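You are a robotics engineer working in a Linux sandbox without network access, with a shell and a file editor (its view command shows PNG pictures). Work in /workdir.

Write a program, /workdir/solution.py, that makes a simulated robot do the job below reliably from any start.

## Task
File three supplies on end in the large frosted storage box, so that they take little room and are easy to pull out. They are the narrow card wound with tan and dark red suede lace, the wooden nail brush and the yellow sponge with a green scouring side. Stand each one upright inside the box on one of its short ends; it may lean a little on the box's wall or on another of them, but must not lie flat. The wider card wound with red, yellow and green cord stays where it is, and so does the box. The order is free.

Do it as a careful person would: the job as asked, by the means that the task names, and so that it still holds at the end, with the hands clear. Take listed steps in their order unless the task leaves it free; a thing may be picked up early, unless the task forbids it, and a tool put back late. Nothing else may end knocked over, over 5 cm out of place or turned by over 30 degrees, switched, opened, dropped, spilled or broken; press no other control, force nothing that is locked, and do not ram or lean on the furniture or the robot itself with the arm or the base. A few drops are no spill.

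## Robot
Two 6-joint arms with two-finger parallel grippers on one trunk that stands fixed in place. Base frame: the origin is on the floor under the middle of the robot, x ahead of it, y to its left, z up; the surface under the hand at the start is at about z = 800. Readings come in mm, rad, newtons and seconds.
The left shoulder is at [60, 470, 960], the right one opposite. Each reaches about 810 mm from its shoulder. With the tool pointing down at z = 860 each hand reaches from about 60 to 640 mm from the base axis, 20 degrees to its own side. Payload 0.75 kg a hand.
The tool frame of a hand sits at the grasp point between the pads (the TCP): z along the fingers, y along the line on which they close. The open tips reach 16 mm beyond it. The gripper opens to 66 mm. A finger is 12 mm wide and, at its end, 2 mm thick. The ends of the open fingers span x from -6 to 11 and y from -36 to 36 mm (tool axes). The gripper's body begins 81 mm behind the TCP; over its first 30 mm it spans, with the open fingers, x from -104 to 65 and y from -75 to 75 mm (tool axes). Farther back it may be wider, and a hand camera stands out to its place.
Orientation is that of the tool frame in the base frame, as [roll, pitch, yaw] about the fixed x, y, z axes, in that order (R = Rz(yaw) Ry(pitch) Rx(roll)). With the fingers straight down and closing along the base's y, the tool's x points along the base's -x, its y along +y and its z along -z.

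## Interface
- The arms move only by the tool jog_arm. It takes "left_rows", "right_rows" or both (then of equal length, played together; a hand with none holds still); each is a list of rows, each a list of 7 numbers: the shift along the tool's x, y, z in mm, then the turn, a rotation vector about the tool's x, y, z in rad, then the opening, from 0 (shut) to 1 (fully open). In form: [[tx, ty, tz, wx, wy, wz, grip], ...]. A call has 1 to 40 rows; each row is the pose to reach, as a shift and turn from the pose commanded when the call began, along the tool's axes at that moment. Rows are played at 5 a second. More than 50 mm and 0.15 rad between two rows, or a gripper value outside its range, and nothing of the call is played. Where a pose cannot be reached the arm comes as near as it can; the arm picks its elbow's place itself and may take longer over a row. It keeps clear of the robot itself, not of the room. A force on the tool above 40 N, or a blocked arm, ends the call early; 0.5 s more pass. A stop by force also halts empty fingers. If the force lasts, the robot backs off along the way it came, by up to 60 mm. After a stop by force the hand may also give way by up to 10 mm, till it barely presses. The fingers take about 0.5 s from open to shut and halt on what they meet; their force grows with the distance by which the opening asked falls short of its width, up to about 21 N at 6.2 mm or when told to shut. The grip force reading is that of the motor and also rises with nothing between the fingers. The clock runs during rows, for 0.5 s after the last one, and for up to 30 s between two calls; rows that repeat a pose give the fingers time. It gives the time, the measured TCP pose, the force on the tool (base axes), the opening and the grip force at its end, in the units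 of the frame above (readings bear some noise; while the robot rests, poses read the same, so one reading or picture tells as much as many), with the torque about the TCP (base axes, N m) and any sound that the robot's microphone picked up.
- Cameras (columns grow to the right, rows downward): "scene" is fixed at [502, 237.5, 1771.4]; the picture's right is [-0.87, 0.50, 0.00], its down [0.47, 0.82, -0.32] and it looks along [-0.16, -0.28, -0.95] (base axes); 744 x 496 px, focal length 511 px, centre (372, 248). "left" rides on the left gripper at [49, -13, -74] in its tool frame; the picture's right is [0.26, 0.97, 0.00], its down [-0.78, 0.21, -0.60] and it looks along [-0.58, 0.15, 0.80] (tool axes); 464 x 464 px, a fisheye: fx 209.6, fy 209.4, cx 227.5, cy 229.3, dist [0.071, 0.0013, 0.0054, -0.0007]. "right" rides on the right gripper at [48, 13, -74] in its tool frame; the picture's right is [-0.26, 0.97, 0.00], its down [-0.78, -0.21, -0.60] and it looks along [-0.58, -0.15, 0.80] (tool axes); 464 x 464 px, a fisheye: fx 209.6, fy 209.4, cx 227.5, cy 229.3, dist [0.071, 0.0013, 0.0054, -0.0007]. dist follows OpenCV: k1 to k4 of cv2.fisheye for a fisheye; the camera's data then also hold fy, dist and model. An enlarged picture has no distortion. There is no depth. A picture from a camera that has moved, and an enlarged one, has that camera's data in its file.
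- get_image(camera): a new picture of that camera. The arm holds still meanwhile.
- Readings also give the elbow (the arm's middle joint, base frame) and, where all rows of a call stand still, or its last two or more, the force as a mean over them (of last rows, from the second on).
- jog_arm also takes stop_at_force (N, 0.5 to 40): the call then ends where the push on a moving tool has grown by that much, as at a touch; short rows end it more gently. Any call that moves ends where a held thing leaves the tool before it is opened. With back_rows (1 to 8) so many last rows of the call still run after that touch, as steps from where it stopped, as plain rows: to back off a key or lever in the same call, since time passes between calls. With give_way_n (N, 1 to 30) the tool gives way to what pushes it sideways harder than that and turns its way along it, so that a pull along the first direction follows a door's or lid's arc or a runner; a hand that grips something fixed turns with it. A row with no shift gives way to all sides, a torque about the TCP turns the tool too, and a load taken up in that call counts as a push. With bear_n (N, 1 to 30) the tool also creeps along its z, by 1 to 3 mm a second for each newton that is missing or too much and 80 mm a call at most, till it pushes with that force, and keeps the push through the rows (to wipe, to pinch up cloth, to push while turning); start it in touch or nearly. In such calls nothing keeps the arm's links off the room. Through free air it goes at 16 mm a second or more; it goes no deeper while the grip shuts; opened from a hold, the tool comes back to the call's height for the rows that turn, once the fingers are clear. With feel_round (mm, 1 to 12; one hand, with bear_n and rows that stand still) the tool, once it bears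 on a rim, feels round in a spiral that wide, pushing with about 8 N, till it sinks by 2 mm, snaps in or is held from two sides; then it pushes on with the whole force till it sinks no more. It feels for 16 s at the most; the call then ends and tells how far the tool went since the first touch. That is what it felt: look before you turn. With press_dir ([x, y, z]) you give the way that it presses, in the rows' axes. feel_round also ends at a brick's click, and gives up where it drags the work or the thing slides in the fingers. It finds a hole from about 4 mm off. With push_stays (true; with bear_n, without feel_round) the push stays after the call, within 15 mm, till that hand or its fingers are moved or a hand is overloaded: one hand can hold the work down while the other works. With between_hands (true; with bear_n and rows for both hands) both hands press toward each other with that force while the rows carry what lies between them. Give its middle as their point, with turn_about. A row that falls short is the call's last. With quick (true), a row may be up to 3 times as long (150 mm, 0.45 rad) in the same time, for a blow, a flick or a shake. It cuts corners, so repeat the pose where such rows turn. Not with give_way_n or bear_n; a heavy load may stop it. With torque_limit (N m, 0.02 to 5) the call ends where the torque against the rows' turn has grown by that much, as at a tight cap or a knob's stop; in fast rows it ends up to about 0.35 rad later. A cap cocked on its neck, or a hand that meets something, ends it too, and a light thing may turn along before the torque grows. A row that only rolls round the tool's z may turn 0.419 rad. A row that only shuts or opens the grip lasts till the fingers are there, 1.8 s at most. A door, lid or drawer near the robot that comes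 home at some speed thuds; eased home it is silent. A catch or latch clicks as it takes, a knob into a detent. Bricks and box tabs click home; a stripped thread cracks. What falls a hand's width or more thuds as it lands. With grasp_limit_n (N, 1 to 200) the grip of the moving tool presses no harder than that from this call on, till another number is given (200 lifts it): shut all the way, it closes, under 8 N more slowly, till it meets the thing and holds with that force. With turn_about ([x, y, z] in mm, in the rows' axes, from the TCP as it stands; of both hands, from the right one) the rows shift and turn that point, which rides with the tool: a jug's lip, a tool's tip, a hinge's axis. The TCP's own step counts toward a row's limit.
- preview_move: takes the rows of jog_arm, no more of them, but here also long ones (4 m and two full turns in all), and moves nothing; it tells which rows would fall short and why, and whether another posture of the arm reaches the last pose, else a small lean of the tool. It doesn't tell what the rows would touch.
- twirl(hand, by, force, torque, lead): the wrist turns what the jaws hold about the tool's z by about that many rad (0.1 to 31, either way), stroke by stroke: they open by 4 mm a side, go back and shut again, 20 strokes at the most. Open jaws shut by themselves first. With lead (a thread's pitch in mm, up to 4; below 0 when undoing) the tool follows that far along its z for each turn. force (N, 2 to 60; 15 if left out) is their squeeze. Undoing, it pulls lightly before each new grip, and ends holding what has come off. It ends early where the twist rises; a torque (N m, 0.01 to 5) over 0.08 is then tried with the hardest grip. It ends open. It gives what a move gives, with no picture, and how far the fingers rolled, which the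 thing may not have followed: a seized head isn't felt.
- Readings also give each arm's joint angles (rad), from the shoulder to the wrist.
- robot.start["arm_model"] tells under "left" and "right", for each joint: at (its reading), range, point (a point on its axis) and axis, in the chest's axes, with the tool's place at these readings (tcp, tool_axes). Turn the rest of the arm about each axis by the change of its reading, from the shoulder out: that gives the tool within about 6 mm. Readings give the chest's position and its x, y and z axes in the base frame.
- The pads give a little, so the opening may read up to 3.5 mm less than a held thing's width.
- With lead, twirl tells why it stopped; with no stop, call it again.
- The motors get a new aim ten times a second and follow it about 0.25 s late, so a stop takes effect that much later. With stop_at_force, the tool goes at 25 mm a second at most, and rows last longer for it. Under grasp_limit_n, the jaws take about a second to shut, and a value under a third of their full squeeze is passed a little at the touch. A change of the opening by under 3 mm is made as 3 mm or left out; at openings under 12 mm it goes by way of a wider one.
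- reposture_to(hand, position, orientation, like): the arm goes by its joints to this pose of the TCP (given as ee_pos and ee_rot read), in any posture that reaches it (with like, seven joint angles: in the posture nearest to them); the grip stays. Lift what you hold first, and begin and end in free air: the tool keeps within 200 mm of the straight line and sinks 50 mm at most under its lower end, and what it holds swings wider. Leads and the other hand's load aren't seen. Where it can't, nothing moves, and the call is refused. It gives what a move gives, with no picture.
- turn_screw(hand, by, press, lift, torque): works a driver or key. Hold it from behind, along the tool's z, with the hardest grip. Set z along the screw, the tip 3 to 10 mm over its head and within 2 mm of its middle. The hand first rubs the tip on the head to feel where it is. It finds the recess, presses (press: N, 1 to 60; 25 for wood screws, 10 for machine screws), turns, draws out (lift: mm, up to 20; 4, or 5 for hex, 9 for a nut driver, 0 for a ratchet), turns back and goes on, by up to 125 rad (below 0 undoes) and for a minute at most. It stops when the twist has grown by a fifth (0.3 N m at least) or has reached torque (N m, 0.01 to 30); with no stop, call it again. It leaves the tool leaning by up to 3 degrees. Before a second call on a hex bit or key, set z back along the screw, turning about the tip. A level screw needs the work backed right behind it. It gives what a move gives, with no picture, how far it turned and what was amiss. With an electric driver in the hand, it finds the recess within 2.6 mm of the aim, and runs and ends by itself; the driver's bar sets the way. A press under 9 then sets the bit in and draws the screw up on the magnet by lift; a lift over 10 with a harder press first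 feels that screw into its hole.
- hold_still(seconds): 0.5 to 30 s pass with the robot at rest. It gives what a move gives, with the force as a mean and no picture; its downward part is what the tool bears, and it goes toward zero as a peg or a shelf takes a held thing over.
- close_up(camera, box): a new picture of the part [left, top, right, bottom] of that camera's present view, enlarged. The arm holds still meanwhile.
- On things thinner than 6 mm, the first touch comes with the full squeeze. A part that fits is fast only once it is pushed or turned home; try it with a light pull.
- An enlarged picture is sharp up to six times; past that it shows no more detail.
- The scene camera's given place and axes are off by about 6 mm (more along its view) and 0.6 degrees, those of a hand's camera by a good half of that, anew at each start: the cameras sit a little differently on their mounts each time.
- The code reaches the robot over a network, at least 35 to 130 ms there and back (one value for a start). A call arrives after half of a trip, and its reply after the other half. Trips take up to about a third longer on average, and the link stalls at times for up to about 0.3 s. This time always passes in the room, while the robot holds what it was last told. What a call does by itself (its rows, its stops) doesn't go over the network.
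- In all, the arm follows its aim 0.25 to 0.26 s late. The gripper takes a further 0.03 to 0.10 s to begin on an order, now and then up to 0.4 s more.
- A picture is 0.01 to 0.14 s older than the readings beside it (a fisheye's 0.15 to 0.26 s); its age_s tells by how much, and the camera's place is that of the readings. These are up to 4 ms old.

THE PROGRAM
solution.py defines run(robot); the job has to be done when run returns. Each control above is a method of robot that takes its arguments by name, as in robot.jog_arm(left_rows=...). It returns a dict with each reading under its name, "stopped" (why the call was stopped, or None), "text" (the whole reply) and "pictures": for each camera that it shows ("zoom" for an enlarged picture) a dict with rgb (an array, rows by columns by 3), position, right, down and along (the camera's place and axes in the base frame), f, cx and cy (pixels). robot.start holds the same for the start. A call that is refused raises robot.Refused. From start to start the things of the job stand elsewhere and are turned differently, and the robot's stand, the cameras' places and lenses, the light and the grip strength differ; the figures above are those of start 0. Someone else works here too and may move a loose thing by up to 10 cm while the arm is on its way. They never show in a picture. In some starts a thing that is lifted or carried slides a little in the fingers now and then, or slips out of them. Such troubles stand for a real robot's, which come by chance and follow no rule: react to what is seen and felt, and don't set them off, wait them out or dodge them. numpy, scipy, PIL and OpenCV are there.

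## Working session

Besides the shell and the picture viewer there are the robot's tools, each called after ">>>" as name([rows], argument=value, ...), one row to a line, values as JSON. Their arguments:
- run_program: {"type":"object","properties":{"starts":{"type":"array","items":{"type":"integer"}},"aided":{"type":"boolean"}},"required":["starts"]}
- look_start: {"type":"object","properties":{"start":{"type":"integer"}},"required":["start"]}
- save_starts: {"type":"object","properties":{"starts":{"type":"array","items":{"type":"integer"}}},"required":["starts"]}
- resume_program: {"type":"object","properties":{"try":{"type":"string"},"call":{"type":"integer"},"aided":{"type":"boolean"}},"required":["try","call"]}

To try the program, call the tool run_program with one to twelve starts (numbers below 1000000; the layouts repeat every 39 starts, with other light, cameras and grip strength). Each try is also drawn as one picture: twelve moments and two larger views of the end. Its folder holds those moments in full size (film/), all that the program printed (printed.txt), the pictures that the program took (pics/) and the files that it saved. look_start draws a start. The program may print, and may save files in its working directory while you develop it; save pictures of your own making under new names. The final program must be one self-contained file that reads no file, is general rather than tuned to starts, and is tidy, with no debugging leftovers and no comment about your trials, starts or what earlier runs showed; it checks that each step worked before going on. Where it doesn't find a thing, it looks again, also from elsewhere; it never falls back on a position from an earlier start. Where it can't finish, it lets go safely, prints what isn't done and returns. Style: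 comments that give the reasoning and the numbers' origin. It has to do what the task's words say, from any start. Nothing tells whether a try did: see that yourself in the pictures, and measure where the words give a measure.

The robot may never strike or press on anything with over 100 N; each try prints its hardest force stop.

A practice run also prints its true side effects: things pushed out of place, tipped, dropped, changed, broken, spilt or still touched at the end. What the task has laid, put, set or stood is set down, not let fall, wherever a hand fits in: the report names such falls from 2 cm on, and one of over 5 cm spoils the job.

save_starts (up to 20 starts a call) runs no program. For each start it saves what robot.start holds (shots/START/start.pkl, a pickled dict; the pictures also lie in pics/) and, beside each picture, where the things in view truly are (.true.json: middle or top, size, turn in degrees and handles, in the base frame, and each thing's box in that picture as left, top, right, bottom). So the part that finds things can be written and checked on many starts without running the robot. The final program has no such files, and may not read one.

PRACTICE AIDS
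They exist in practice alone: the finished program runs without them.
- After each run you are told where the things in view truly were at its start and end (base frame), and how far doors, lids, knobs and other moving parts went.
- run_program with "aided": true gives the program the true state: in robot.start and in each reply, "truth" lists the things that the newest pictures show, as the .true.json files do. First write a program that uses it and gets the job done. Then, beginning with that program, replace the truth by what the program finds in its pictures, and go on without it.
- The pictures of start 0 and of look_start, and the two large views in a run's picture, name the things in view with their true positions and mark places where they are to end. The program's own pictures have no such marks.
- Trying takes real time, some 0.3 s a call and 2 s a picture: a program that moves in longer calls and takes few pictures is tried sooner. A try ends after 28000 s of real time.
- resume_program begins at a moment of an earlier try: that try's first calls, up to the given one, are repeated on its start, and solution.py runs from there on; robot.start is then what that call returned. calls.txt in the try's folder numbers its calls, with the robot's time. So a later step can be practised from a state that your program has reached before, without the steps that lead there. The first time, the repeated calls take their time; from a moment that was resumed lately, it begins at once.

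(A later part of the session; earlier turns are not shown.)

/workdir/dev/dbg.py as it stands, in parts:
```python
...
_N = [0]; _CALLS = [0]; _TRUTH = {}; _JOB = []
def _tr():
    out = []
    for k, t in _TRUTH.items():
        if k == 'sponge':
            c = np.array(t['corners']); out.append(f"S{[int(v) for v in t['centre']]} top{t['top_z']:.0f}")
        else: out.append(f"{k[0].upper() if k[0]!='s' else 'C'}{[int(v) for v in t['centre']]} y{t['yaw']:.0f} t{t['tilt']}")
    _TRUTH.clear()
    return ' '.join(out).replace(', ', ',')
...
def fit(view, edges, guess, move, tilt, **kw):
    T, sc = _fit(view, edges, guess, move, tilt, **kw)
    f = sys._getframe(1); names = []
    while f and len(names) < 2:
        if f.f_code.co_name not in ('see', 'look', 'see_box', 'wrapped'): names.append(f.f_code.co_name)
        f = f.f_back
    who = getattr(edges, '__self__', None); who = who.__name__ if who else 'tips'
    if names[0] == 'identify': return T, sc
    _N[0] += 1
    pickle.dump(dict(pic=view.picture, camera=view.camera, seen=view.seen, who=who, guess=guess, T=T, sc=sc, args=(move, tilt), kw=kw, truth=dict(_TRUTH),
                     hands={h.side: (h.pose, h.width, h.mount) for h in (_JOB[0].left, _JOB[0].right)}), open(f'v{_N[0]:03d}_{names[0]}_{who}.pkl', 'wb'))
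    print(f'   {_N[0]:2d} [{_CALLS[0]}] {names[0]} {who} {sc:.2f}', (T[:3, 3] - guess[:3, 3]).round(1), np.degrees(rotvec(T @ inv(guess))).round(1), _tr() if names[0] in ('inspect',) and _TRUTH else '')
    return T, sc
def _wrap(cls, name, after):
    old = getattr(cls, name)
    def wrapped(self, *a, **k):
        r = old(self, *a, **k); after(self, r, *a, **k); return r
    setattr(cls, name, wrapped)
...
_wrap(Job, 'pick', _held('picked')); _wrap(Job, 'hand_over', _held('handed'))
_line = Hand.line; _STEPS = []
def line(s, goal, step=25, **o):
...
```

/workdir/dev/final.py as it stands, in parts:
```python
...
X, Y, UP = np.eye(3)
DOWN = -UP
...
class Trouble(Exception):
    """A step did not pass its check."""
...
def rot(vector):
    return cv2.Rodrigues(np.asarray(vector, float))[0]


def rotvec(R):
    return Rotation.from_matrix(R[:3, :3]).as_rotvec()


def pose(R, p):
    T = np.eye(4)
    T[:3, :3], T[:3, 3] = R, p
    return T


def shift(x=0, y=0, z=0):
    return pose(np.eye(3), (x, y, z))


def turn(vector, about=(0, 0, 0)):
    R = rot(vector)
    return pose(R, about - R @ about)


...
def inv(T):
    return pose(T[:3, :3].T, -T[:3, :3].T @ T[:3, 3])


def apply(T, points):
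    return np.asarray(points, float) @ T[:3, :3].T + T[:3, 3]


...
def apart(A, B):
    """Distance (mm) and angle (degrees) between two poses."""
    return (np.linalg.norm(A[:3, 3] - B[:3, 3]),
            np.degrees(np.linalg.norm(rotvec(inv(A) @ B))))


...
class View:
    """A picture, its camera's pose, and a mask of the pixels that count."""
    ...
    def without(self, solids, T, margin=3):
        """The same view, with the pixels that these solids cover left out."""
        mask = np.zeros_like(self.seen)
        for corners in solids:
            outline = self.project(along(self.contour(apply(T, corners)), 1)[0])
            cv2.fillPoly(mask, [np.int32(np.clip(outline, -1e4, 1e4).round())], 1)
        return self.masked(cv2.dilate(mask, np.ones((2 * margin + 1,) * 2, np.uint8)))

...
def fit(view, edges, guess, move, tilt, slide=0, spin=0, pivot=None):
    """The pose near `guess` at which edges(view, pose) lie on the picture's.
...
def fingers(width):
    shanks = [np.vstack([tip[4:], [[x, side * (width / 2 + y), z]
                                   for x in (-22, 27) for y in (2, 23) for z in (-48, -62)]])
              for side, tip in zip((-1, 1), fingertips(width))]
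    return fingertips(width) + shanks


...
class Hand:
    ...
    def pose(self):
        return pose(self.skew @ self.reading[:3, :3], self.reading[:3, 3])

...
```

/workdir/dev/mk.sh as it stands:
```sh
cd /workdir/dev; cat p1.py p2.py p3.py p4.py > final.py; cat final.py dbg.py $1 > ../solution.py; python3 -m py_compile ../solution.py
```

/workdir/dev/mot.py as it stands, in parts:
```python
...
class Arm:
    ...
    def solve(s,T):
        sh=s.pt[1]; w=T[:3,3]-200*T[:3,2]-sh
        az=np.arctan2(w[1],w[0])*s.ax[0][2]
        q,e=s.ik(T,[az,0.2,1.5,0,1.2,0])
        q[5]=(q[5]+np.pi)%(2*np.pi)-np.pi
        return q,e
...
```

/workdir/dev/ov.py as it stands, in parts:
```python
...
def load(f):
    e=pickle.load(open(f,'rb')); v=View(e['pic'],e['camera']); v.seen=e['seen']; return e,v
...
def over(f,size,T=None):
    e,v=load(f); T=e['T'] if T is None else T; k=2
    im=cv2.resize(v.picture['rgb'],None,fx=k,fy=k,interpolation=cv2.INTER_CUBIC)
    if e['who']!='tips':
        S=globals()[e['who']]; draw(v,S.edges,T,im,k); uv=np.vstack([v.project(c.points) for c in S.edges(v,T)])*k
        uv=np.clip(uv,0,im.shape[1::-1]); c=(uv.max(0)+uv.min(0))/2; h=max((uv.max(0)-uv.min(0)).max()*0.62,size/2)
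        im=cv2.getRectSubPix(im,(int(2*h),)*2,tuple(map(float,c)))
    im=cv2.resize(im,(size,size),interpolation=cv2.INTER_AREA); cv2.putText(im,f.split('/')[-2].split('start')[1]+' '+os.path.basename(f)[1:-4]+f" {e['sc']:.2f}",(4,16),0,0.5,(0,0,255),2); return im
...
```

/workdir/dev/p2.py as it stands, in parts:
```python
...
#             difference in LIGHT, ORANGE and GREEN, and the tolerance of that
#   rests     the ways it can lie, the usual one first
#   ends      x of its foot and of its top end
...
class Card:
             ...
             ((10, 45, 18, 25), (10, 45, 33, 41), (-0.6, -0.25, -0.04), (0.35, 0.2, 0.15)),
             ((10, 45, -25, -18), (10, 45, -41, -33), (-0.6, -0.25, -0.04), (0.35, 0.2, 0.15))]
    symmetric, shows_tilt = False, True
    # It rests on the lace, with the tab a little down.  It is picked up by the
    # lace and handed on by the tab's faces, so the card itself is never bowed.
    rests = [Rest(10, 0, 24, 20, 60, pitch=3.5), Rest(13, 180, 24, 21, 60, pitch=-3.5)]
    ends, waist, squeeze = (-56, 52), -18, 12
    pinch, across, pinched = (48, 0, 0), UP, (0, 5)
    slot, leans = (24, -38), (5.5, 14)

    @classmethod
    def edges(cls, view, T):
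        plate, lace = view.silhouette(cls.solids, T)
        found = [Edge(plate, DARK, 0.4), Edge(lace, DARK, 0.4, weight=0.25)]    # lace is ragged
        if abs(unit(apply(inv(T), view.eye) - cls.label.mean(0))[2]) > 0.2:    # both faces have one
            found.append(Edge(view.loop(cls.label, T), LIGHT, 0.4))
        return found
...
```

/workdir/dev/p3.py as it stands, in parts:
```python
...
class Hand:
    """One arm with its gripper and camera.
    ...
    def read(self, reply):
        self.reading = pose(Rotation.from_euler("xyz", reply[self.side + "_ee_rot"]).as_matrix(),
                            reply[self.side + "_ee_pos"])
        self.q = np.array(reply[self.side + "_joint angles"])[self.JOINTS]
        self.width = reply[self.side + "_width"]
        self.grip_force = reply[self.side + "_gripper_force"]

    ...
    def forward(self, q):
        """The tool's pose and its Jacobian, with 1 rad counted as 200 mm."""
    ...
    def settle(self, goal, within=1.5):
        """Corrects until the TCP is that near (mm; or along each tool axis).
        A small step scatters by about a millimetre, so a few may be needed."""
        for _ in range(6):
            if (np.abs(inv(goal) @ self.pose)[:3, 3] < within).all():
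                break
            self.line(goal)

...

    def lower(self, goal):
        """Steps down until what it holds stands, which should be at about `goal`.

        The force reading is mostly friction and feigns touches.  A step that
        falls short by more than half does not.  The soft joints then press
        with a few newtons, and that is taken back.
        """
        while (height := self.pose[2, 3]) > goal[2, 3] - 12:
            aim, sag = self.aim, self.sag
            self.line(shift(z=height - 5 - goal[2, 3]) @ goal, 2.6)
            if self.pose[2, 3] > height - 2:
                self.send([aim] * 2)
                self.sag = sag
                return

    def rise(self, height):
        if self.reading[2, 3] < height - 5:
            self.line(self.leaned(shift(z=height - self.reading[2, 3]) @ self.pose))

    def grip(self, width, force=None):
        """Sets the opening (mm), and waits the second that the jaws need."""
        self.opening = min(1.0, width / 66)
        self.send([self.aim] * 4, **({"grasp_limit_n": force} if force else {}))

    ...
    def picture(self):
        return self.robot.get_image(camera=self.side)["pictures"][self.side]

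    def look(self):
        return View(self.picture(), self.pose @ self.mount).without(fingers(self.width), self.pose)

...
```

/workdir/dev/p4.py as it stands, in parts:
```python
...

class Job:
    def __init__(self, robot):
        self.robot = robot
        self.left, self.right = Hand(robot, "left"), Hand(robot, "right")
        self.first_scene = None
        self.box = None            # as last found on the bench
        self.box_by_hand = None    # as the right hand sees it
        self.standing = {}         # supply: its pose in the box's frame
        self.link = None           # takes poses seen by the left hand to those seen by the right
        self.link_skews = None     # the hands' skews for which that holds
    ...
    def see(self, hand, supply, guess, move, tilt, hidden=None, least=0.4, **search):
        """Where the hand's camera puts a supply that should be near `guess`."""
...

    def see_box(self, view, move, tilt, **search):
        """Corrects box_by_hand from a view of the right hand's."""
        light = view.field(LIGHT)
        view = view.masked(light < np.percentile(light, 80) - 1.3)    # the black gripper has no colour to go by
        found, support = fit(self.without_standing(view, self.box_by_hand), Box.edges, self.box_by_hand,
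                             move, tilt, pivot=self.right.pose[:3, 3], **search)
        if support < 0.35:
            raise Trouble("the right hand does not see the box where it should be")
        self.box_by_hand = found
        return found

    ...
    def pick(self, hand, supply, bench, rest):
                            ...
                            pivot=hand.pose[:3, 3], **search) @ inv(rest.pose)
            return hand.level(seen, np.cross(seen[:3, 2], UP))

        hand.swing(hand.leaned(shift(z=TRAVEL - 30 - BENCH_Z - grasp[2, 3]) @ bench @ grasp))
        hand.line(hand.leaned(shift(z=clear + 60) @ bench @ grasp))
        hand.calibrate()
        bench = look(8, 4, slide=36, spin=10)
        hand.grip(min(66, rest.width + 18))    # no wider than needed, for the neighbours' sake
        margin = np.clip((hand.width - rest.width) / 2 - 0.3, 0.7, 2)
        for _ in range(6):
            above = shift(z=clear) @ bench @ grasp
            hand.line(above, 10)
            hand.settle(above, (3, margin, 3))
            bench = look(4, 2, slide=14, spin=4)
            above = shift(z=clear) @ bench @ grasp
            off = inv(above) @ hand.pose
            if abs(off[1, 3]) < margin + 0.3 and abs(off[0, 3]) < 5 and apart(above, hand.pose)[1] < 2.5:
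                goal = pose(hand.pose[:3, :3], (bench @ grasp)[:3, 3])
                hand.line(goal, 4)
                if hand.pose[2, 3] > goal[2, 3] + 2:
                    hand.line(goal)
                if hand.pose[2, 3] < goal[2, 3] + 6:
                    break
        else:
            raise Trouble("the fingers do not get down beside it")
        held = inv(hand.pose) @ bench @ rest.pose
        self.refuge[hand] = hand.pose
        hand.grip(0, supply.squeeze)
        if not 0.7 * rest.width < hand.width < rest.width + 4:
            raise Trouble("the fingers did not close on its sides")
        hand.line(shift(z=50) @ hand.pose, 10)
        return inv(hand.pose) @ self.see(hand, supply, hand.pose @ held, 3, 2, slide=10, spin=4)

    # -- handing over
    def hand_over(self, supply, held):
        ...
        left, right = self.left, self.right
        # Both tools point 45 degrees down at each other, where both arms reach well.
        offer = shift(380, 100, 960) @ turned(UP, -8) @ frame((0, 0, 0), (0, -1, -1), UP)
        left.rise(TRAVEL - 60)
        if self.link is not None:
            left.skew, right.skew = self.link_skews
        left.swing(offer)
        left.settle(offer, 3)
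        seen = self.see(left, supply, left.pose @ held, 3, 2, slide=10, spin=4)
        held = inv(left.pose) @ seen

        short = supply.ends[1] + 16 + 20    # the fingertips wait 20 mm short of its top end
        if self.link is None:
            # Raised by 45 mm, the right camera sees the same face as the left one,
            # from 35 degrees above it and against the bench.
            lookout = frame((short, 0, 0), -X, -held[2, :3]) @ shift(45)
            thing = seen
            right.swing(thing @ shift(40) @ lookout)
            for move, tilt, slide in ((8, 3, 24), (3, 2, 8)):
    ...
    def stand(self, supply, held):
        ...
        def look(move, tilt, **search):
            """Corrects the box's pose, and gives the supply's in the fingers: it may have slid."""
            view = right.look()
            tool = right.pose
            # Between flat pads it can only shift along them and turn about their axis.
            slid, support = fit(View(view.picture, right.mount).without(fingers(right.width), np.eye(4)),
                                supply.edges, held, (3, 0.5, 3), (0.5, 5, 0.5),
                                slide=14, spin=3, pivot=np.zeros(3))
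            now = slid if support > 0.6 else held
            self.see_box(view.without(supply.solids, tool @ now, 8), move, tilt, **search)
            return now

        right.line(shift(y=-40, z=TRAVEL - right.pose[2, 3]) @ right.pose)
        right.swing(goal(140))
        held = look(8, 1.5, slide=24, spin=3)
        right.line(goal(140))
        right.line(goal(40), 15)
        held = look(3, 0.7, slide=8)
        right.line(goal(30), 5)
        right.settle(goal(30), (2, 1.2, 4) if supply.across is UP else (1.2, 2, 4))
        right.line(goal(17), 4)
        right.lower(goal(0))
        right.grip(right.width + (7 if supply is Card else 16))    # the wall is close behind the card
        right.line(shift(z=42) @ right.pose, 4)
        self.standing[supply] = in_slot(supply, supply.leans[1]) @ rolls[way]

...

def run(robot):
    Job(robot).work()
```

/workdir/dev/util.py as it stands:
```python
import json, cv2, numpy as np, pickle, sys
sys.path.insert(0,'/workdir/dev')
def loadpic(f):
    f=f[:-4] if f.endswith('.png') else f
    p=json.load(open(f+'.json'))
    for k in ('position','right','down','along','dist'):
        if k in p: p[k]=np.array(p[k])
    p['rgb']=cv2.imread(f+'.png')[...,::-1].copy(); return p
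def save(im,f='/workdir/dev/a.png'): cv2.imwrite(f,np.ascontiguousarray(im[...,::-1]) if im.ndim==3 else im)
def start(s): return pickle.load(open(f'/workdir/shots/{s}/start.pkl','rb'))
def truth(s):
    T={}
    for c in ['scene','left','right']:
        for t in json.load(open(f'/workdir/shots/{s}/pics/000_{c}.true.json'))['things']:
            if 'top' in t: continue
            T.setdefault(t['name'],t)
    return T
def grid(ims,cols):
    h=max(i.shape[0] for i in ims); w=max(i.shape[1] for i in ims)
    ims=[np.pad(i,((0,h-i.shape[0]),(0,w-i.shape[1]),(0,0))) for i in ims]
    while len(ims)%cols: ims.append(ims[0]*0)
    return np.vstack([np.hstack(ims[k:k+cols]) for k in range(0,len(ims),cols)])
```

View /workdir/dev/a.png

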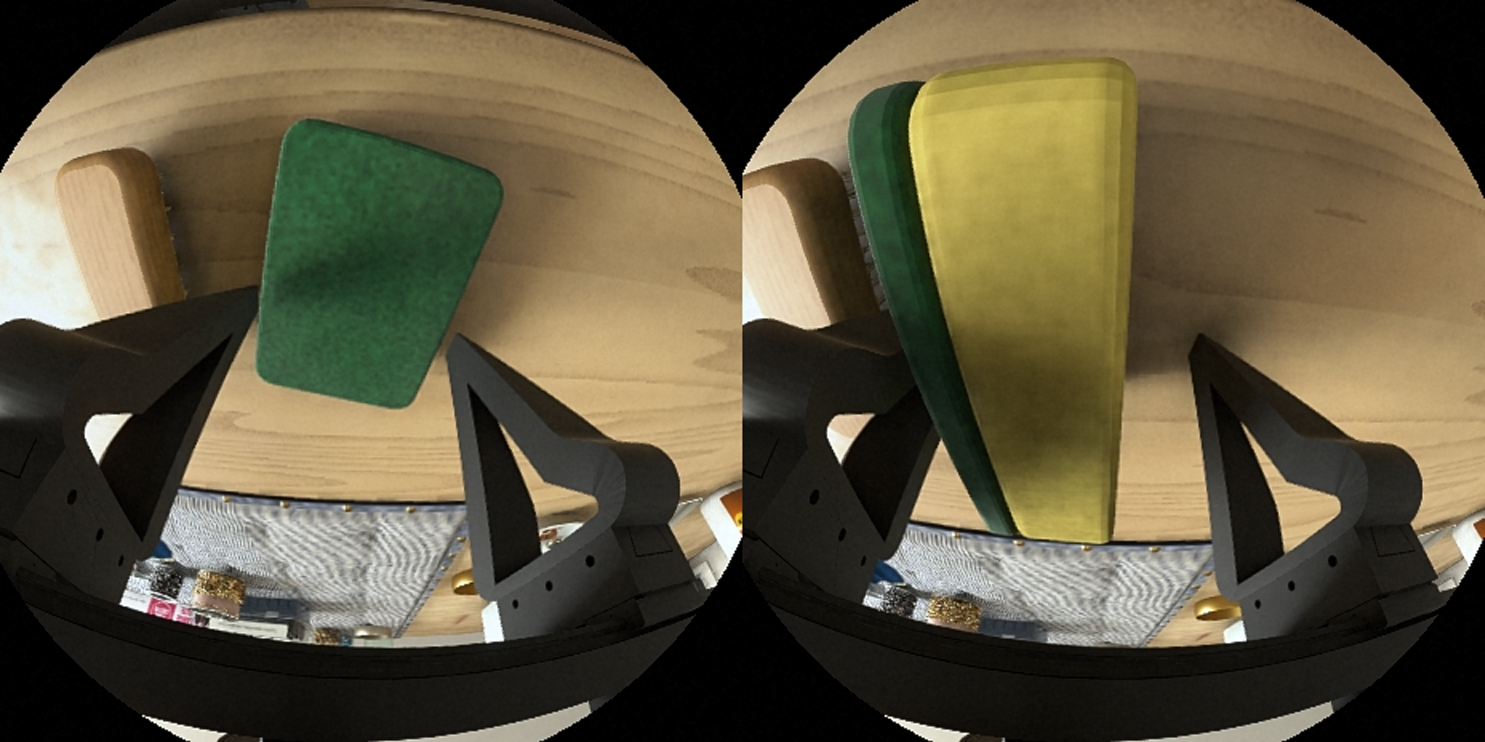

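```bash
cd /workdir/dev; cat > t26.py <<'E'
from ov import *
np.set_printoptions(suppress=True,precision=1,linewidth=200)
names={'Card':'suede lace card','Sponge':'sponge','Brush':'nail brush'}
for who in names:
  for d in sorted(glob.glob(f'/workdir/runs/{sys.argv[1]}*')):
    fs=sorted(glob.glob(d+f'/v*_stand_{who}.pkl'))
    first=None
    for f in fs:
        n=int(os.path.basename(f)[1:4]); e=pickle.load(open(f,'rb')); b=pickle.load(open(glob.glob(d+f'/v{n+1:03d}_*')[0],'rb'))
        if first is None: first=e['guess']
        tool=e['hands']['right'][0]; tr=e['truth']
        if names[who] not in tr or 'frosted storage box' not in tr: print('no truth'); continue
        bt=tr['frosted storage box']; yaw=np.radians(bt['yaw']); yaw=yaw if np.sin(yaw)>0 else yaw+np.pi
        B=pose(rot(UP*yaw),(*bt['centre'][:2],800)); c=apply(inv(B),tr[names[who]]['centre'])
        print(who,d[-7:],n,f"{e['sc']:.2f} {b['sc']:.2f}",'handover',(inv(b['T'])@tool@first)[:3,3]-c,'fit',(inv(b['T'])@tool@e['T'])[:3,3]-c, 'rot',np.degrees(rotvec(e['T']@inv(first))))
E
python3 t26.py 020; python3 ov.py 020_start1 4 380 stand_Card
```

```text
Card start10 19 0.69 0.80 handover [-1.2 -4.6 -5.8] fit [-1.9 -1.4 -9.9] rot [0.9 0.9 0.3]
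Card start10 21 0.75 0.68 handover [-3.2 -3.7 -0.4] fit [-3.2  0.1 -9.3] rot [1.1 0.3 0.4]
Card start11 13 0.59 0.68 handover [-1.9  0.7 -1.4] fit [-2.6  0.3 -2.8] rot [ 0.4 -1.4 -0.1]
Card start11 15 0.59 0.72 handover [-3.3 -0.5 -3.3] fit [-3.8 -0.9 -5.9] rot [ 0.6 -1.6 -0. ]
Card start12 13 0.68 0.66 handover [-1.5 -1.  -0.5] fit [-1.7 -3.1 -5.1] rot [1.1 0.6 0.4]
Card start12 15 0.71 0.68 handover [-2.5 -0.4 -1.2] fit [-2.9 -2.4 -7.4] rot [1.5 0.1 0.7]
Card _start7 13 0.65 0.47 handover [-1.5 -4.   1.1] fit [-1.7 -8.5 -3.8] rot [ 0.8 -1.7  0.1]
Card _start7 15 0.67 0.63 handover [-4.1 -4.8  0.8] fit [-4.5 -9.9 -7.7] rot [ 1.  -1.   0.2]
Card _start8 13 0.59 0.75 handover [-1.2  1.8 -0.6] fit [-2.3 -0.7 -1.5] rot [ 0.6 -2.9 -0. ]
Card _start8 15 0.59 0.65 handover [-2.9  3.2 -0.9] fit [-3.9  0.6 -1.8] rot [ 0.6 -2.8 -0. ]
Card _start9 16 0.67 0.67 handover [-1.5 -3.9  2.7] fit [-1.3 -3.4 -4.2] rot [ 1.  -2.3  0.1]
Card _start9 18 0.77 0.62 handover [-3.1 -3.2  2.8] fit [-3.  -1.9 -6.2] rot [ 1.1 -3.8  0.1]
Sponge start10 31 0.71 0.82 handover [ 2.5 -4.4 -7.4] fit [ 0.6 -1.3  0.8] rot [ 1.5  0.7 -0.7]
Sponge start10 33 0.81 0.75 handover [ 1.7 -3.5 -9.1] fit [-0.2 -0.1  0.1] rot [ 1.5 -0.1 -1.2]
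Sponge start11 26 0.81 0.75 handover [ 2.1  0.1 -1. ] fit [ 0.2 -0.8  2.9] rot [ 2.  -0.6 -0.3]
Sponge start11 28 0.84 0.80 handover [ 1.6  1.3 -3.1] fit [-0.1  0.7  0.3] rot [ 2.  -1.4 -1. ]
Sponge start12 26 0.56 0.67 handover [4.1 0.2 0.4] fit [2.6 1.6 3.5] rot [ 1.7  1.  -0.5]
Sponge start12 28 0.63 0.70 handover [ 3.9  0.9 -0.8] fit [2.8 2.  1.8] rot [ 1.5  0.2 -0.7]
Sponge _start8 35 0.81 0.75 handover [ 3.6 -2.8  1.1] fit [ 2.2 -1.3  1.9] rot [1.5 1.6 0.6]
Sponge _start8 37 0.87 0.77 handover [ 2.9 -1.4  0.3] fit [1.5 0.  0.8] rot [1.5 0.7 0.9]
Sponge _start9 29 0.75 0.66 handover [ 4.2 -4.9  2.4] fit [ 2.9 -0.4  3.3] rot [1.3 0.2 0.3]
Sponge _start9 31 0.78 0.70 handover [ 2.3 -3.8  1.1] fit [1.3 0.6 1.2] rot [ 1.2 -0.1  0.3]
Brush start10 45 0.91 0.88 handover [ 1.7 -2.1 -8.4] fit [-0.7 -1.2 -0.9] rot [ 0.2  1.8 -0.1]
Brush start10 47 0.99 0.93 handover [  1.   -0.1 -10.1] fit [-1.2  0.8 -2.7] rot [ 0.3  1.9 -0.1]
Brush start11 39 0.98 0.74 handover [ 0.7 -1.4 -2.8] fit [ 1.3 -0.7  1.3] rot [ 0.1 -2.   0.1]
Brush start11 41 0.97 0.95 handover [-0.9  0.1 -5.3] fit [-0.3  0.7 -0.9] rot [-0.1 -2.1  0.2]
Brush start12 45 0.93 0.90 handover [ 8.5 -0.2  1.8] fit [2.1 0.9 0.3] rot [ 0.5 -3.5 -0.1]
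Brush start12 47 0.99 0.87 handover [5.4 2.8 0.2] fit [-1.   3.8 -2. ] rot [ 0.5 -3.4 -0. ]
Brush _start8 48 0.96 0.87 handover [ 1.8 -3.  -0.3] fit [ 0.3 -2.2  1.8] rot [ 0.5 -1.   0.1]
Brush _start8 50 1.00 0.76 handover [ 2.  -0.8 -2.4] fit [ 0.3  0.1 -0.9] rot [ 0.7 -0.8  0.4]
Brush _start9 47 0.91 0.92 handover [0.2 0.1 0.9] fit [ 1.3  0.9 -0. ] rot [ 0.3 -1.8 -0.1]
Brush _start9 49 0.98 0.74 handover [-2.2  1.8 -1.4] fit [-1.1  2.4 -2.3] rot [ 0.1 -1.5 -0.2]
```

View /workdir/dev/a.png

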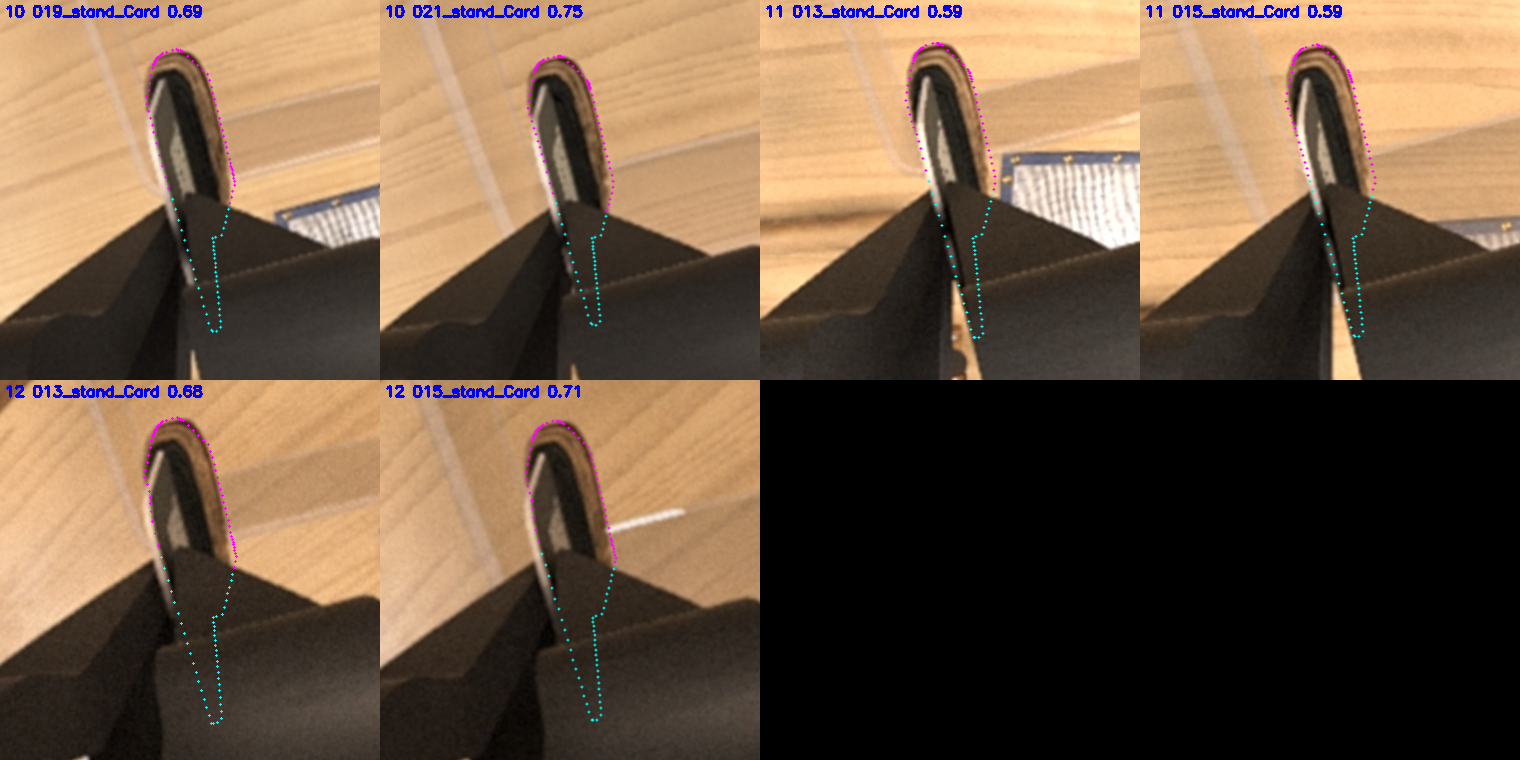

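```bash
cd /workdir; cut -c1-120 runs/020_start10/out.txt | sed -n 5,50p; cut -c1-120 runs/020_start12/out.txt | grep -B10 -A8 "STOP"; python3 dev/ov.py 020_start10 4 380 hand_over_Card
```

```text
    5 identify Card 0.79 rest 0 [284.  67. 800.] -46
    6 [15] pick Card 0.79 [ 15.2 -11.1  -3.1] [-3.  -3.   1.3] 
      settle 0 [-1.4 -0.   0.2]
    7 [18] pick Card 0.75 [-0.6 -3.5  1.4] [ 1.3  1.  -0.5] 
      settle 0 [-0.  -0.2  0.8]
    8 [20] pick Card 0.75 [ 0.5  0.  -0. ] [ 0.1 -0.1 -0. ] 
      [21] down [-1.2 -2.7 -0.6]
      [22] left shut 59.4 9.4
      [23] STOP stopped in row 6 (left hand): the held thing left the tool; the commanded pose is now the measured one
suede lace card: stopped in row 6 (left hand): the held thing left the tool; the commanded pose is now the measured one
      [24] left shut 14.4 0.0
    9 [37] find_box Box 0.83 [-1.3 -2.5  3.3] [0.  0.1 0.1] 
   10 [39] locate_box Box 0.78 [12.8 -6.2 -2.1] [ 0.1 -0.   0. ] 
   11 identify Card 0.79 rest 0 [280.  66. 800.] -47
   12 [46] pick Card 0.80 [10.6 -8.8 -4.8] [-1.7 -0.6  1.2] 
      settle 0 [ 0.2  1.2 -1.4]
   13 [49] pick Card 0.75 [-0.  -3.4  1.3] [ 1.4  1.1 -0.4] 
      [50] down [1.4 2.8 0.3]
      [51] left shut 59.4 10.0
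   14 [53] pick Card 0.73 [1.5 0.8 0.8] [ 1.9 -0.4 -0.8] 
  picked ->  [19.2  1.5 10.2] axis [0.994 0.017 0.112] [ 0.111  0.028 -0.993]
      settle 0 [-1.3 -0.8 -0.2]
   15 [57] hand_over Card 0.48 [ 0.2 -0.2 -7.6] [-1.2  0.2  1. ] 
   16 [60] hand_over Card 0.88 [10.5  7.2  0.7] [-6.1 -3.8 -3.3] 
   17 [62] hand_over Card 0.94 [ 0.3 -2.  -0. ] [-0.2 -0.9 -0.1] 
      settle 0 [-0.4 -1.  -0.9]
      [66] right shut 0.6 33.3
   18 [69] hand_over Card 0.84 [ 1.4  4.4 -2.4] [-3.4  1.4 -1.3] 
  handed ->  [ 0.1  0.  52.9] axis [-0.003  0.    -1.   ] [-0.  1.  0.]
   19 [73] stand Card 0.69 [ 3.2 -1.1  4. ] [0.9 0.9 0.3] 
   20 [73] stand Box 0.80 [-0.   0.4 -0.8] [ 0.1 -0.3  0.2] 
   21 [76] stand Card 0.75 [0.6 0.  4.8] [ 0.2 -0.6  0.2] 
   22 [76] stand Box 0.68 [-0.2  0.8  1.3] [-0.1 -0.   0.1] 
      settle 0 [-0.1 -0.8  0.4]
      lower [4.3, 5.8, 4.8, 5.5, 3.6, 1.8] [ 0.2 -0.4 -9.5] C[372,-372,859] y179 t89 N[302,219,817] y-13 t0 S[342,327,81
   23 [92] inspect Box 0.88 [ 0.  -0.2 -0.2] [ 0.1  0.3 -0.3] C[373,-379,857] y-180 t81 N[302,219,817] y-13 t0 S[342,327
   24 [92] inspect Card 0.94 [-0.9  0.6 -1.2] [-0.5  5.8  1. ] 
   25 identify Sponge 0.85 rest 0 [327. 327. 813.] 135
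   26 [99] pick Sponge 1.00 [ 16.3   3.6 -15. ] [ 3.9 -1.   0.8] 
      settle 1 [ 1.2  0.1 -0.5]
   27 [103] pick Sponge 1.00 [ 0.7 -1.1  1.3] [-0.2  0.6 -0.6] 
      [104] down [ 0.2  0.5 -1.7]
      [105] left shut 56.4 2.4
   28 [107] pick Sponge 0.87 [0.4 0.1 1.3] [-1.7  2.3 -0.2] 
  picked ->  [12.4  0.2  2. ] axis [1.    0.015 0.01 ] [ 0.011 -0.061 -0.998]
      settle 1 [0.5 0.8 0.5]
   31 [107] inspect Card 0.92 [ 0.1 -0.5 -1.3] [ 1.7 -0.6  0.3] 
   32 [107] inspect Sponge 0.85 [-1.9 -7.   0.2] [ 0.6 -0.5 -1.2] 
   33 identify Brush 0.96 rest 0 [328. 295. 798.] 113
   34 [114] pick Brush 0.91 [ 3.5  7.4 -2.2] [-0.4 -0.2  2.4] 
      settle 0 [ 1.5  1.6 -2.1]
   35 [117] pick Brush 0.87 [0.7 0.6 1.5] [-0.4 -0.1  0.8] 
      settle 0 [ 0.  -0.   0.8]
   36 [119] pick Brush 0.86 [ 0.5 -0.1  0.2] [-0.4 -0.1  0.1] 
      [120] down [-0.6  1.3  0. ]
      [121] left shut 35.4 12.6
      [122] STOP stopped in row 7 (left hand): the held thing left the tool; the commanded pose is now the measured one
nail brush: stopped in row 7 (left hand): the held thing left the tool; the commanded pose is now the measured one
      [123] left shut 0.0 0.1
   37 [135] find_box Box 0.91 [ 1.3  1.1 -1.3] [0.1 0.1 0.6] 
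   38 [137] locate_box Box 0.74 [-1.2  3.  -2.6] [ 0.  -0.1  0.1] 
   39 identify Brush 0.96 rest 0 [327. 296. 798.] 114
   40 [143] pick Brush 0.90 [ 2.9  8.9 -0.8] [-0.3 -0.1  2.4] 
      settle 0 [-1.5  0.5 -0.2]
   41 [146] pick Brush 0.86 [ 1.6 -0.1  0.7] [-0.2  0.   0.8] 
```

View /workdir/dev/a.png

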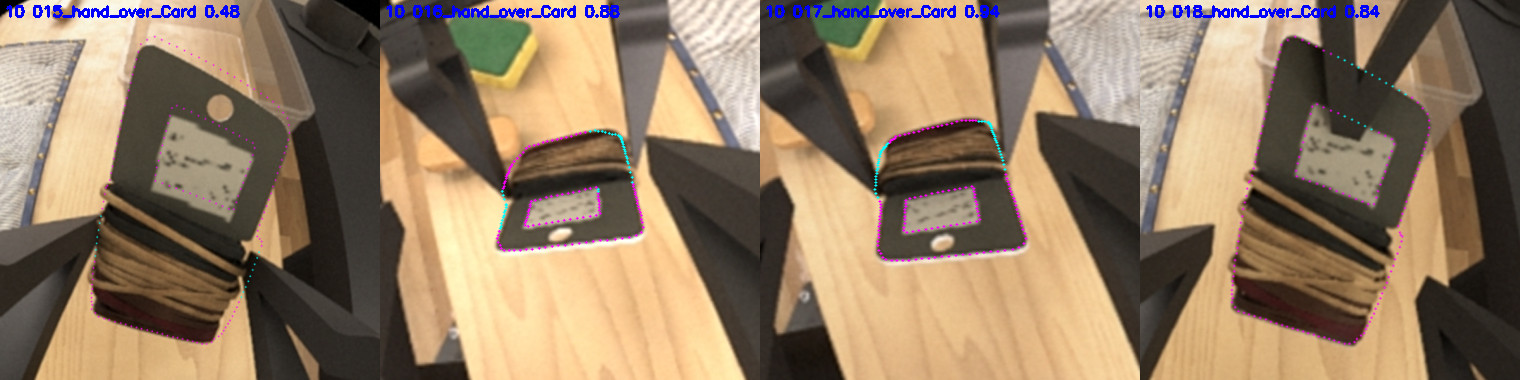

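```bash
cd /workdir/dev; cat > t27.py <<'E'
from ov import *
import time
np.set_printoptions(suppress=True,precision=1,linewidth=200)
def held_fit(view,S,held,down):
    fits=[fit(view,S.edges,shift(*down*k)@held,(3,1,3),(2,5,2),slide=14,spin=5,pivot=np.zeros(3)) for k in (0,7,14)]
    T=max(fits,key=lambda f:f[1])[0]
    return fit(view,S.edges,T,(3,1,3),(2,5,2),pivot=np.zeros(3)),[round(f[1],2) for f in fits]
for who in ('Card','Sponge','Brush'):
  for d in sorted(glob.glob('/workdir/runs/020*')):
    fs=sorted(glob.glob(d+f'/v*_hand_over_{who}.pkl'))
    if not fs: continue
    e=pickle.load(open(fs[0],'rb')); tool,w,mount=e['hands']['left']; S=globals()[who]
    view=View(e['pic'],mount).without(fingers(w),np.eye(4)); held=inv(tool)@e['guess']
    down=(tool[:3,:3].T@DOWN)*[1,0,1]
    t=time.time();(T,sc),scs=held_fit(view,S,held,down);t=time.time()-t
    old=inv(tool)@e['T']
    print(who,d[-7:],f"{e['sc']:.2f}->{sc:.2f}",scs,(T-held)[:3,3],np.degrees(rotvec(T@inv(held))),'vs old',(T-old)[:3,3],np.degrees(rotvec(T@inv(old))),f'{t:.1f}s')
E
python3 t27.py
```

```text
Card start10 0.48->0.80 [0.48, 0.8, 0.79] [-9.1 -0.4  6.3] [ 0.4  4.6 -0.1] vs old [-3.8 -0.3  0.7] [-0.3  3.4  0.6] 0.3s
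Card start11 0.65->0.65 [0.65, 0.65, 0.46] [ 0.   0.2 -0.1] [-0.   0.  -0.4] vs old [ 0. -0. -0.] [-0.  0. -0.] 0.3s
Card start12 0.72->0.71 [0.72, 0.71, 0.72] [-4.1  0.4  1.5] [-0.2  2.5  1. ] vs old [-0. -0. -0.] [-0.1  0.1  0.1] 0.3s
Card _start7 0.89->0.89 [0.89, 0.88, 0.52] [ 0.   0.1 -0.1] [ 1.  -0.4  0.2] vs old [ 0.  0. -0.] [ 0.1 -0.   0. ] 0.3s
Card _start8 0.66->0.65 [0.66, 0.66, 0.45] [ 0.   0.2 -0. ] [ 0.2 -0.3 -0.3] vs old [ 0. -0. -0.] [ 0. -0.  0.] 0.3s
Card _start9 0.71->0.71 [0.72, 0.72, 0.46] [-0.2  0.3  0.4] [ 0.2 -0.2 -0.3] vs old [0. 0. 0.] [ 0. -0. -0.] 0.3s
Sponge start10 0.90->0.92 [0.9, 0.68, 0.71] [0.4 0.3 0.1] [1.5 1.  0.5] vs old [-0.   0.  -0.1] [ 0.1  0.1 -0. ] 0.2s
Sponge start11 0.89->0.90 [0.89, 0.64, 0.68] [ 0.4  0.  -0.1] [ 0.6  0.5 -0.8] vs old [-0.  0. -0.] [ 0.1  0.  -0. ] 0.2s
Sponge start12 0.88->0.87 [0.89, 0.88, 0.68] [0.1 0.1 0.2] [-0.3  0.5  0.5] vs old [-0.  0. -0.] [-0.  0.  0.] 0.2s
Sponge _start8 0.95->0.95 [0.95, 0.79, 0.55] [0.1 0.  0.2] [ 0.1 -0.4 -0. ] vs old [ 0.  0. -0.] [-0. -0. -0.] 0.2s
Sponge _start9 0.92->0.92 [0.92, 0.92, 0.68] [0.1 0.3 1.2] [-0.2  0.3  0.2] vs old [-0. -0.  0.] [-0. -0.  0.] 0.2s
Brush start10 0.91->0.91 [0.91, 0.91, 0.81] [-0.8  0.2  0.9] [ 1.1 -0.3 -0.1] vs old [-0. -0. -0.] [ 0.4  0.1 -0.1] 0.2s
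Brush start11 0.90->0.90 [0.9, 0.89, 0.76] [-0.2  0.  -0.3] [0.3 1.1 0.2] vs old [-0. -0. -0.] [ 0.2  0.1 -0. ] 0.1s
Brush start12 0.91->0.91 [0.91, 0.91, 0.73] [ 1.7  0.  -1.7] [1.8 0.9 0.4] vs old [-0.  -0.1 -0.1] [ 0.6  0.2 -0.1] 0.1s
Brush _start8 0.85->0.85 [0.86, 0.87, 0.74] [-0.7  0.1  0. ] [0.7 0.9 0.2] vs old [-0. -0. -0.] [ 0.2  0.1 -0. ] 0.1s
Brush _start9 0.85->0.87 [0.85, 0.79, 0.6] [ 2.2 -0.4 -2.2] [4.8 2.7 0.7] vs old [ 0.  -0.   0.1] [ 1.8 -0.2 -0. ] 0.1s
```

```bash
cd /workdir/dev; python3 - <<'E'
import re
def sub(f,a,b):
    s=open(f).read(); assert s.count(a)==1,(f,a,s.count(a)); open(f,'w').write(s.replace(a,b))
s=open('p3.py').read()
i=s.index('    def lower(self, goal):'); j=s.index('    def rise(self')
s=s[:i]+'''    def lower(self, goal, beyond=0):
        """Down until what it holds stands, which should be at `goal`; at most `beyond` mm past that.

        The force reading is mostly friction and feigns touches.  Equal steps of
        the joints do not: in free air they come out equal, and on a touch they
        fall short.  The step that pressed is then taken back.
        """
        if self.pose[2, 3] > goal[2, 3] + 20:
            self.line(shift(z=16) @ goal, 4)    # things slide by up to 12 mm in the fingers
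        short = 0
        while (height := self.pose[2, 3]) > goal[2, 3] - beyond + 1.5:
            aim = self.aim
            self.send([aim + np.linalg.solve(self.forward(self.q)[1], (0, 0, -3, 0, 0, 0))] * 2)
            short = max(0, short + self.pose[2, 3] - height + 2.6)
            if short > 2:
                self.send([aim] * 2)
                return

'''+s[j:]
s=s.rstrip('\n')+'''

    def in_fingers(self, picture, supply, held):
        """Fits a held supply anew, in the tool's frame: it may have slid down between the pads."""
        view = View(picture, self.mount).without(fingers(self.width), np.eye(4))
        down = self.pose[:3, :3].T @ DOWN * (1, 0, 1)
        return max((fit(view, supply.edges, shift(*down * slid) @ held, (3, 0.7, 3), (1.5, 5, 1.5),
                        slide=14, spin=5, pivot=np.zeros(3)) for slid in (0, 7, 14)),
                   key=lambda entry: entry[1])


'''
open('p3.py','w').write(s)

sub('p2.py','slot, leans = (24, -38), (5.5, 14)','slot, leans = (27, -38), (6, 11)')
sub('p2.py','''#   rests     the ways''','''#   symmetric   whether its two ends are alike
#   shows_tilt  whether its outline is sharp enough to tell the camera's tilt
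#   rests     the ways''')

sub('p4.py','''    def see_box(self, view''','''    def see_held(self, hand, supply, held):
        held, support = hand.in_fingers(hand.picture(), supply, held)
        if support < 0.45 or not hand.holds:
            raise Trouble(f"it is not in the {hand.side} fingers")
        return held

    def see_box(self, view''')
sub('p4.py','''        margin = np.clip((hand.width - rest.width) / 2 - 0.3, 0.7, 2)
        for _ in range(6):
            above = shift(z=clear) @ bench @ grasp
            hand.line(above, 10)
            hand.settle(above, (3, margin, 3))
            bench = look(4, 2, slide=14, spin=4)
            above = shift(z=clear) @ bench @ grasp
            off = inv(above) @ hand.pose
            if abs(off[1, 3]) < margin + 0.3 and abs(off[0, 3]) < 5 and apart(above, hand.pose)[1] < 2.5:
                goal = pose(hand.pose[:3, :3], (bench @ grasp)[:3, 3])
                hand.line(goal, 4)
''','''        way = descent(clear, hand.width - rest.width)
        for _ in range(6):
            hand.line(bench @ grasp @ way[0], 10)
            hand.settle(bench @ grasp @ way[0], (3, 1.5, 2))
            bench = look(4, 2, slide=14, spin=4)
            off = inv(bench @ grasp @ way[0]) @ hand.pose
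            if (np.abs(off[:3, 3]) < (5, 1.8, 2.5)).all() and apart(off, np.eye(4))[1] < 2.5:
                for step in way[1:]:
                    goal = bench @ grasp @ step @ pose(off[:3, :3], (0, 0, 0))
                    hand.line(goal, 3)
''')
sub('p4.py','''        held = inv(hand.pose) @ bench @ rest.pose
        self.refuge[hand] = hand.pose
''','''        held = inv(hand.pose) @ bench @ rest.pose
        held[1, 3] = 0    # the pads centre it
        self.refuge[hand] = hand.pose
''')
sub('p4.py','''        return inv(hand.pose) @ self.see(hand, supply, hand.pose @ held, 3, 2, slide=10, spin=4)
''','''        return self.see_held(hand, supply, held)
''')
sub('p4.py','''        seen = self.see(left, supply, left.pose @ held, 3, 2, slide=10, spin=4)
        held = inv(left.pose) @ seen
''','''        held = self.see_held(left, supply, held)
        seen = left.pose @ held
''')
sub('p4.py','''class Job:
''','''def descent(height, play):
    """Tool poses, in the grasp's frame, that lead down to it from `height` above.

    The arm strays by 2 mm, and a finger that catches the top edge of a thing
    tips it over.  With less play than that to each side, the hand is rolled
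    so that one finger goes down first, well clear.  It then pushes the thing
    along, which leaves all the play to the second finger.
    """
    if play > 4:
        return [shift(z=-height), np.eye(4)]
    return [shift(y=aside, z=down) @ turn(X * np.radians(-roll), (0, -33, 16))
            for aside, down, roll in ((-4, -height, 10), (-4, 11 - height, 10), (1, 11 - height, 10),
                                      (8, 20 - height, 8), (7, 0, 0))]


class Job:
''')
s=open('p4.py').read()
i=s.index('            view = right.look()\n            tool = right.pose'); j=s.index('            return now')
s=s[:i]+'''            view = right.look()
            slid, support = right.in_fingers(view.picture, supply, held)
            now = slid if support > 0.6 and supply is not Card else held    # that one is seen edge-on
            self.see_box(view.without(supply.solids, right.pose @ now, 8), move, tilt, **search)
'''+s[j:]
open('p4.py','w').write(s)
sub('p4.py','''        right.line(goal(17), 4)
        right.lower(goal(0))
        right.grip(right.width + (7 if supply is Card else 16))    # the wall is close behind the card
''','''        right.lower(goal(0), 5)    # the camera tells the floor's height to about 4 mm
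        right.grip(right.width + 13)    # no wider, for the wall is close behind
''')
s=open('dbg.py').read()
i=s.index('_line = Hand.line;'); j=s.index('def run(robot)')
s=s[:i]+'''_line = Hand.line; _send = Hand.send; _STEPS = []
def line(s, goal, step=25, **o):
    _line(s, goal, step, **o)
    if step == 3: print(f'      [{_CALLS[0]}] down', (inv(goal) @ s.pose)[:3, 3].round(1))
Hand.line = line
def send(s, aims, **o):
    z = s.pose[2, 3]; _send(s, aims, **o)
    if sys._getframe(1).f_code.co_name == 'lower': _STEPS.append(round(float(z - s.pose[2, 3]), 1))
Hand.send = send
def _low(s, r, goal, beyond=0):
    s.picture(); print('      lower', _STEPS, (s.pose[:3, 3] - goal[:3, 3]).round(1), _tr()); _STEPS.clear()
_wrap(Hand, 'lower', _low)
_inf = Hand.in_fingers
def in_fingers(s, picture, supply, held):
    T, sc = _inf(s, picture, supply, held); _N[0] += 1
    name = 'held' + s.side[0]
    pickle.dump(dict(pic=picture, camera=s.mount, seen=View(picture, s.mount).without(fingers(s.width), np.eye(4)).seen, who=supply.__name__, guess=held, T=T, sc=sc, truth=dict(_TRUTH),
                     hands={h.side: (h.pose, h.width, h.mount) for h in (_JOB[0].left, _JOB[0].right)}), open(f'v{_N[0]:03d}_{name}_{supply.__name__}.pkl', 'wb'))
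    print(f'   {_N[0]:2d} [{_CALLS[0]}] {s.side[0]}hld {supply.__name__} {sc:.2f}', (T[:3, 3] - held[:3, 3]).round(1), np.degrees(rotvec(T @ inv(held))).round(1))
    return T, sc
Hand.in_fingers = in_fingers
'''+s[j:]
s=s.replace("if names[0] == 'identify': return T, sc","if names[0] in ('identify', '<genexpr>'): return T, sc")
open('dbg.py','w').write(s)
E
sh mk.sh; grep -n "def pick" -A52 p4.py | tail -32
```

```text
201-        hand.grip(min(66, rest.width + 18))    # no wider than needed, for the neighbours' sake
202-        way = descent(clear, hand.width - rest.width)
203-        for _ in range(6):
204-            hand.line(bench @ grasp @ way[0], 10)
205-            hand.settle(bench @ grasp @ way[0], (3, 1.5, 2))
206-            bench = look(4, 2, slide=14, spin=4)
207-            off = inv(bench @ grasp @ way[0]) @ hand.pose
208-            if (np.abs(off[:3, 3]) < (5, 1.8, 2.5)).all() and apart(off, np.eye(4))[1] < 2.5:
209-                for step in way[1:]:
210-                    goal = bench @ grasp @ step @ pose(off[:3, :3], (0, 0, 0))
211-                    hand.line(goal, 3)
212-                if hand.pose[2, 3] > goal[2, 3] + 2:
213-                    hand.line(goal)
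214-                if hand.pose[2, 3] < goal[2, 3] + 6:
215-                    break
216-        else:
217-            raise Trouble("the fingers do not get down beside it")
218-        held = inv(hand.pose) @ bench @ rest.pose
219-        held[1, 3] = 0    # the pads centre it
220-        self.refuge[hand] = hand.pose
221-        hand.grip(0, supply.squeeze)
222-        if not 0.7 * rest.width < hand.width < rest.width + 4:
223-            raise Trouble("the fingers did not close on its sides")
224-        hand.line(shift(z=50) @ hand.pose, 10)
225-        return self.see_held(hand, supply, held)
226-
227-    # -- handing over
228-
229-    def hand_over(self, supply, held):
230-        """Passes a supply from left to right; gives its pose in the right tool's frame."""
231-        left, right = self.left, self.right
232-        # Both tools point 45 degrees down at each other, where both arms reach well.
```

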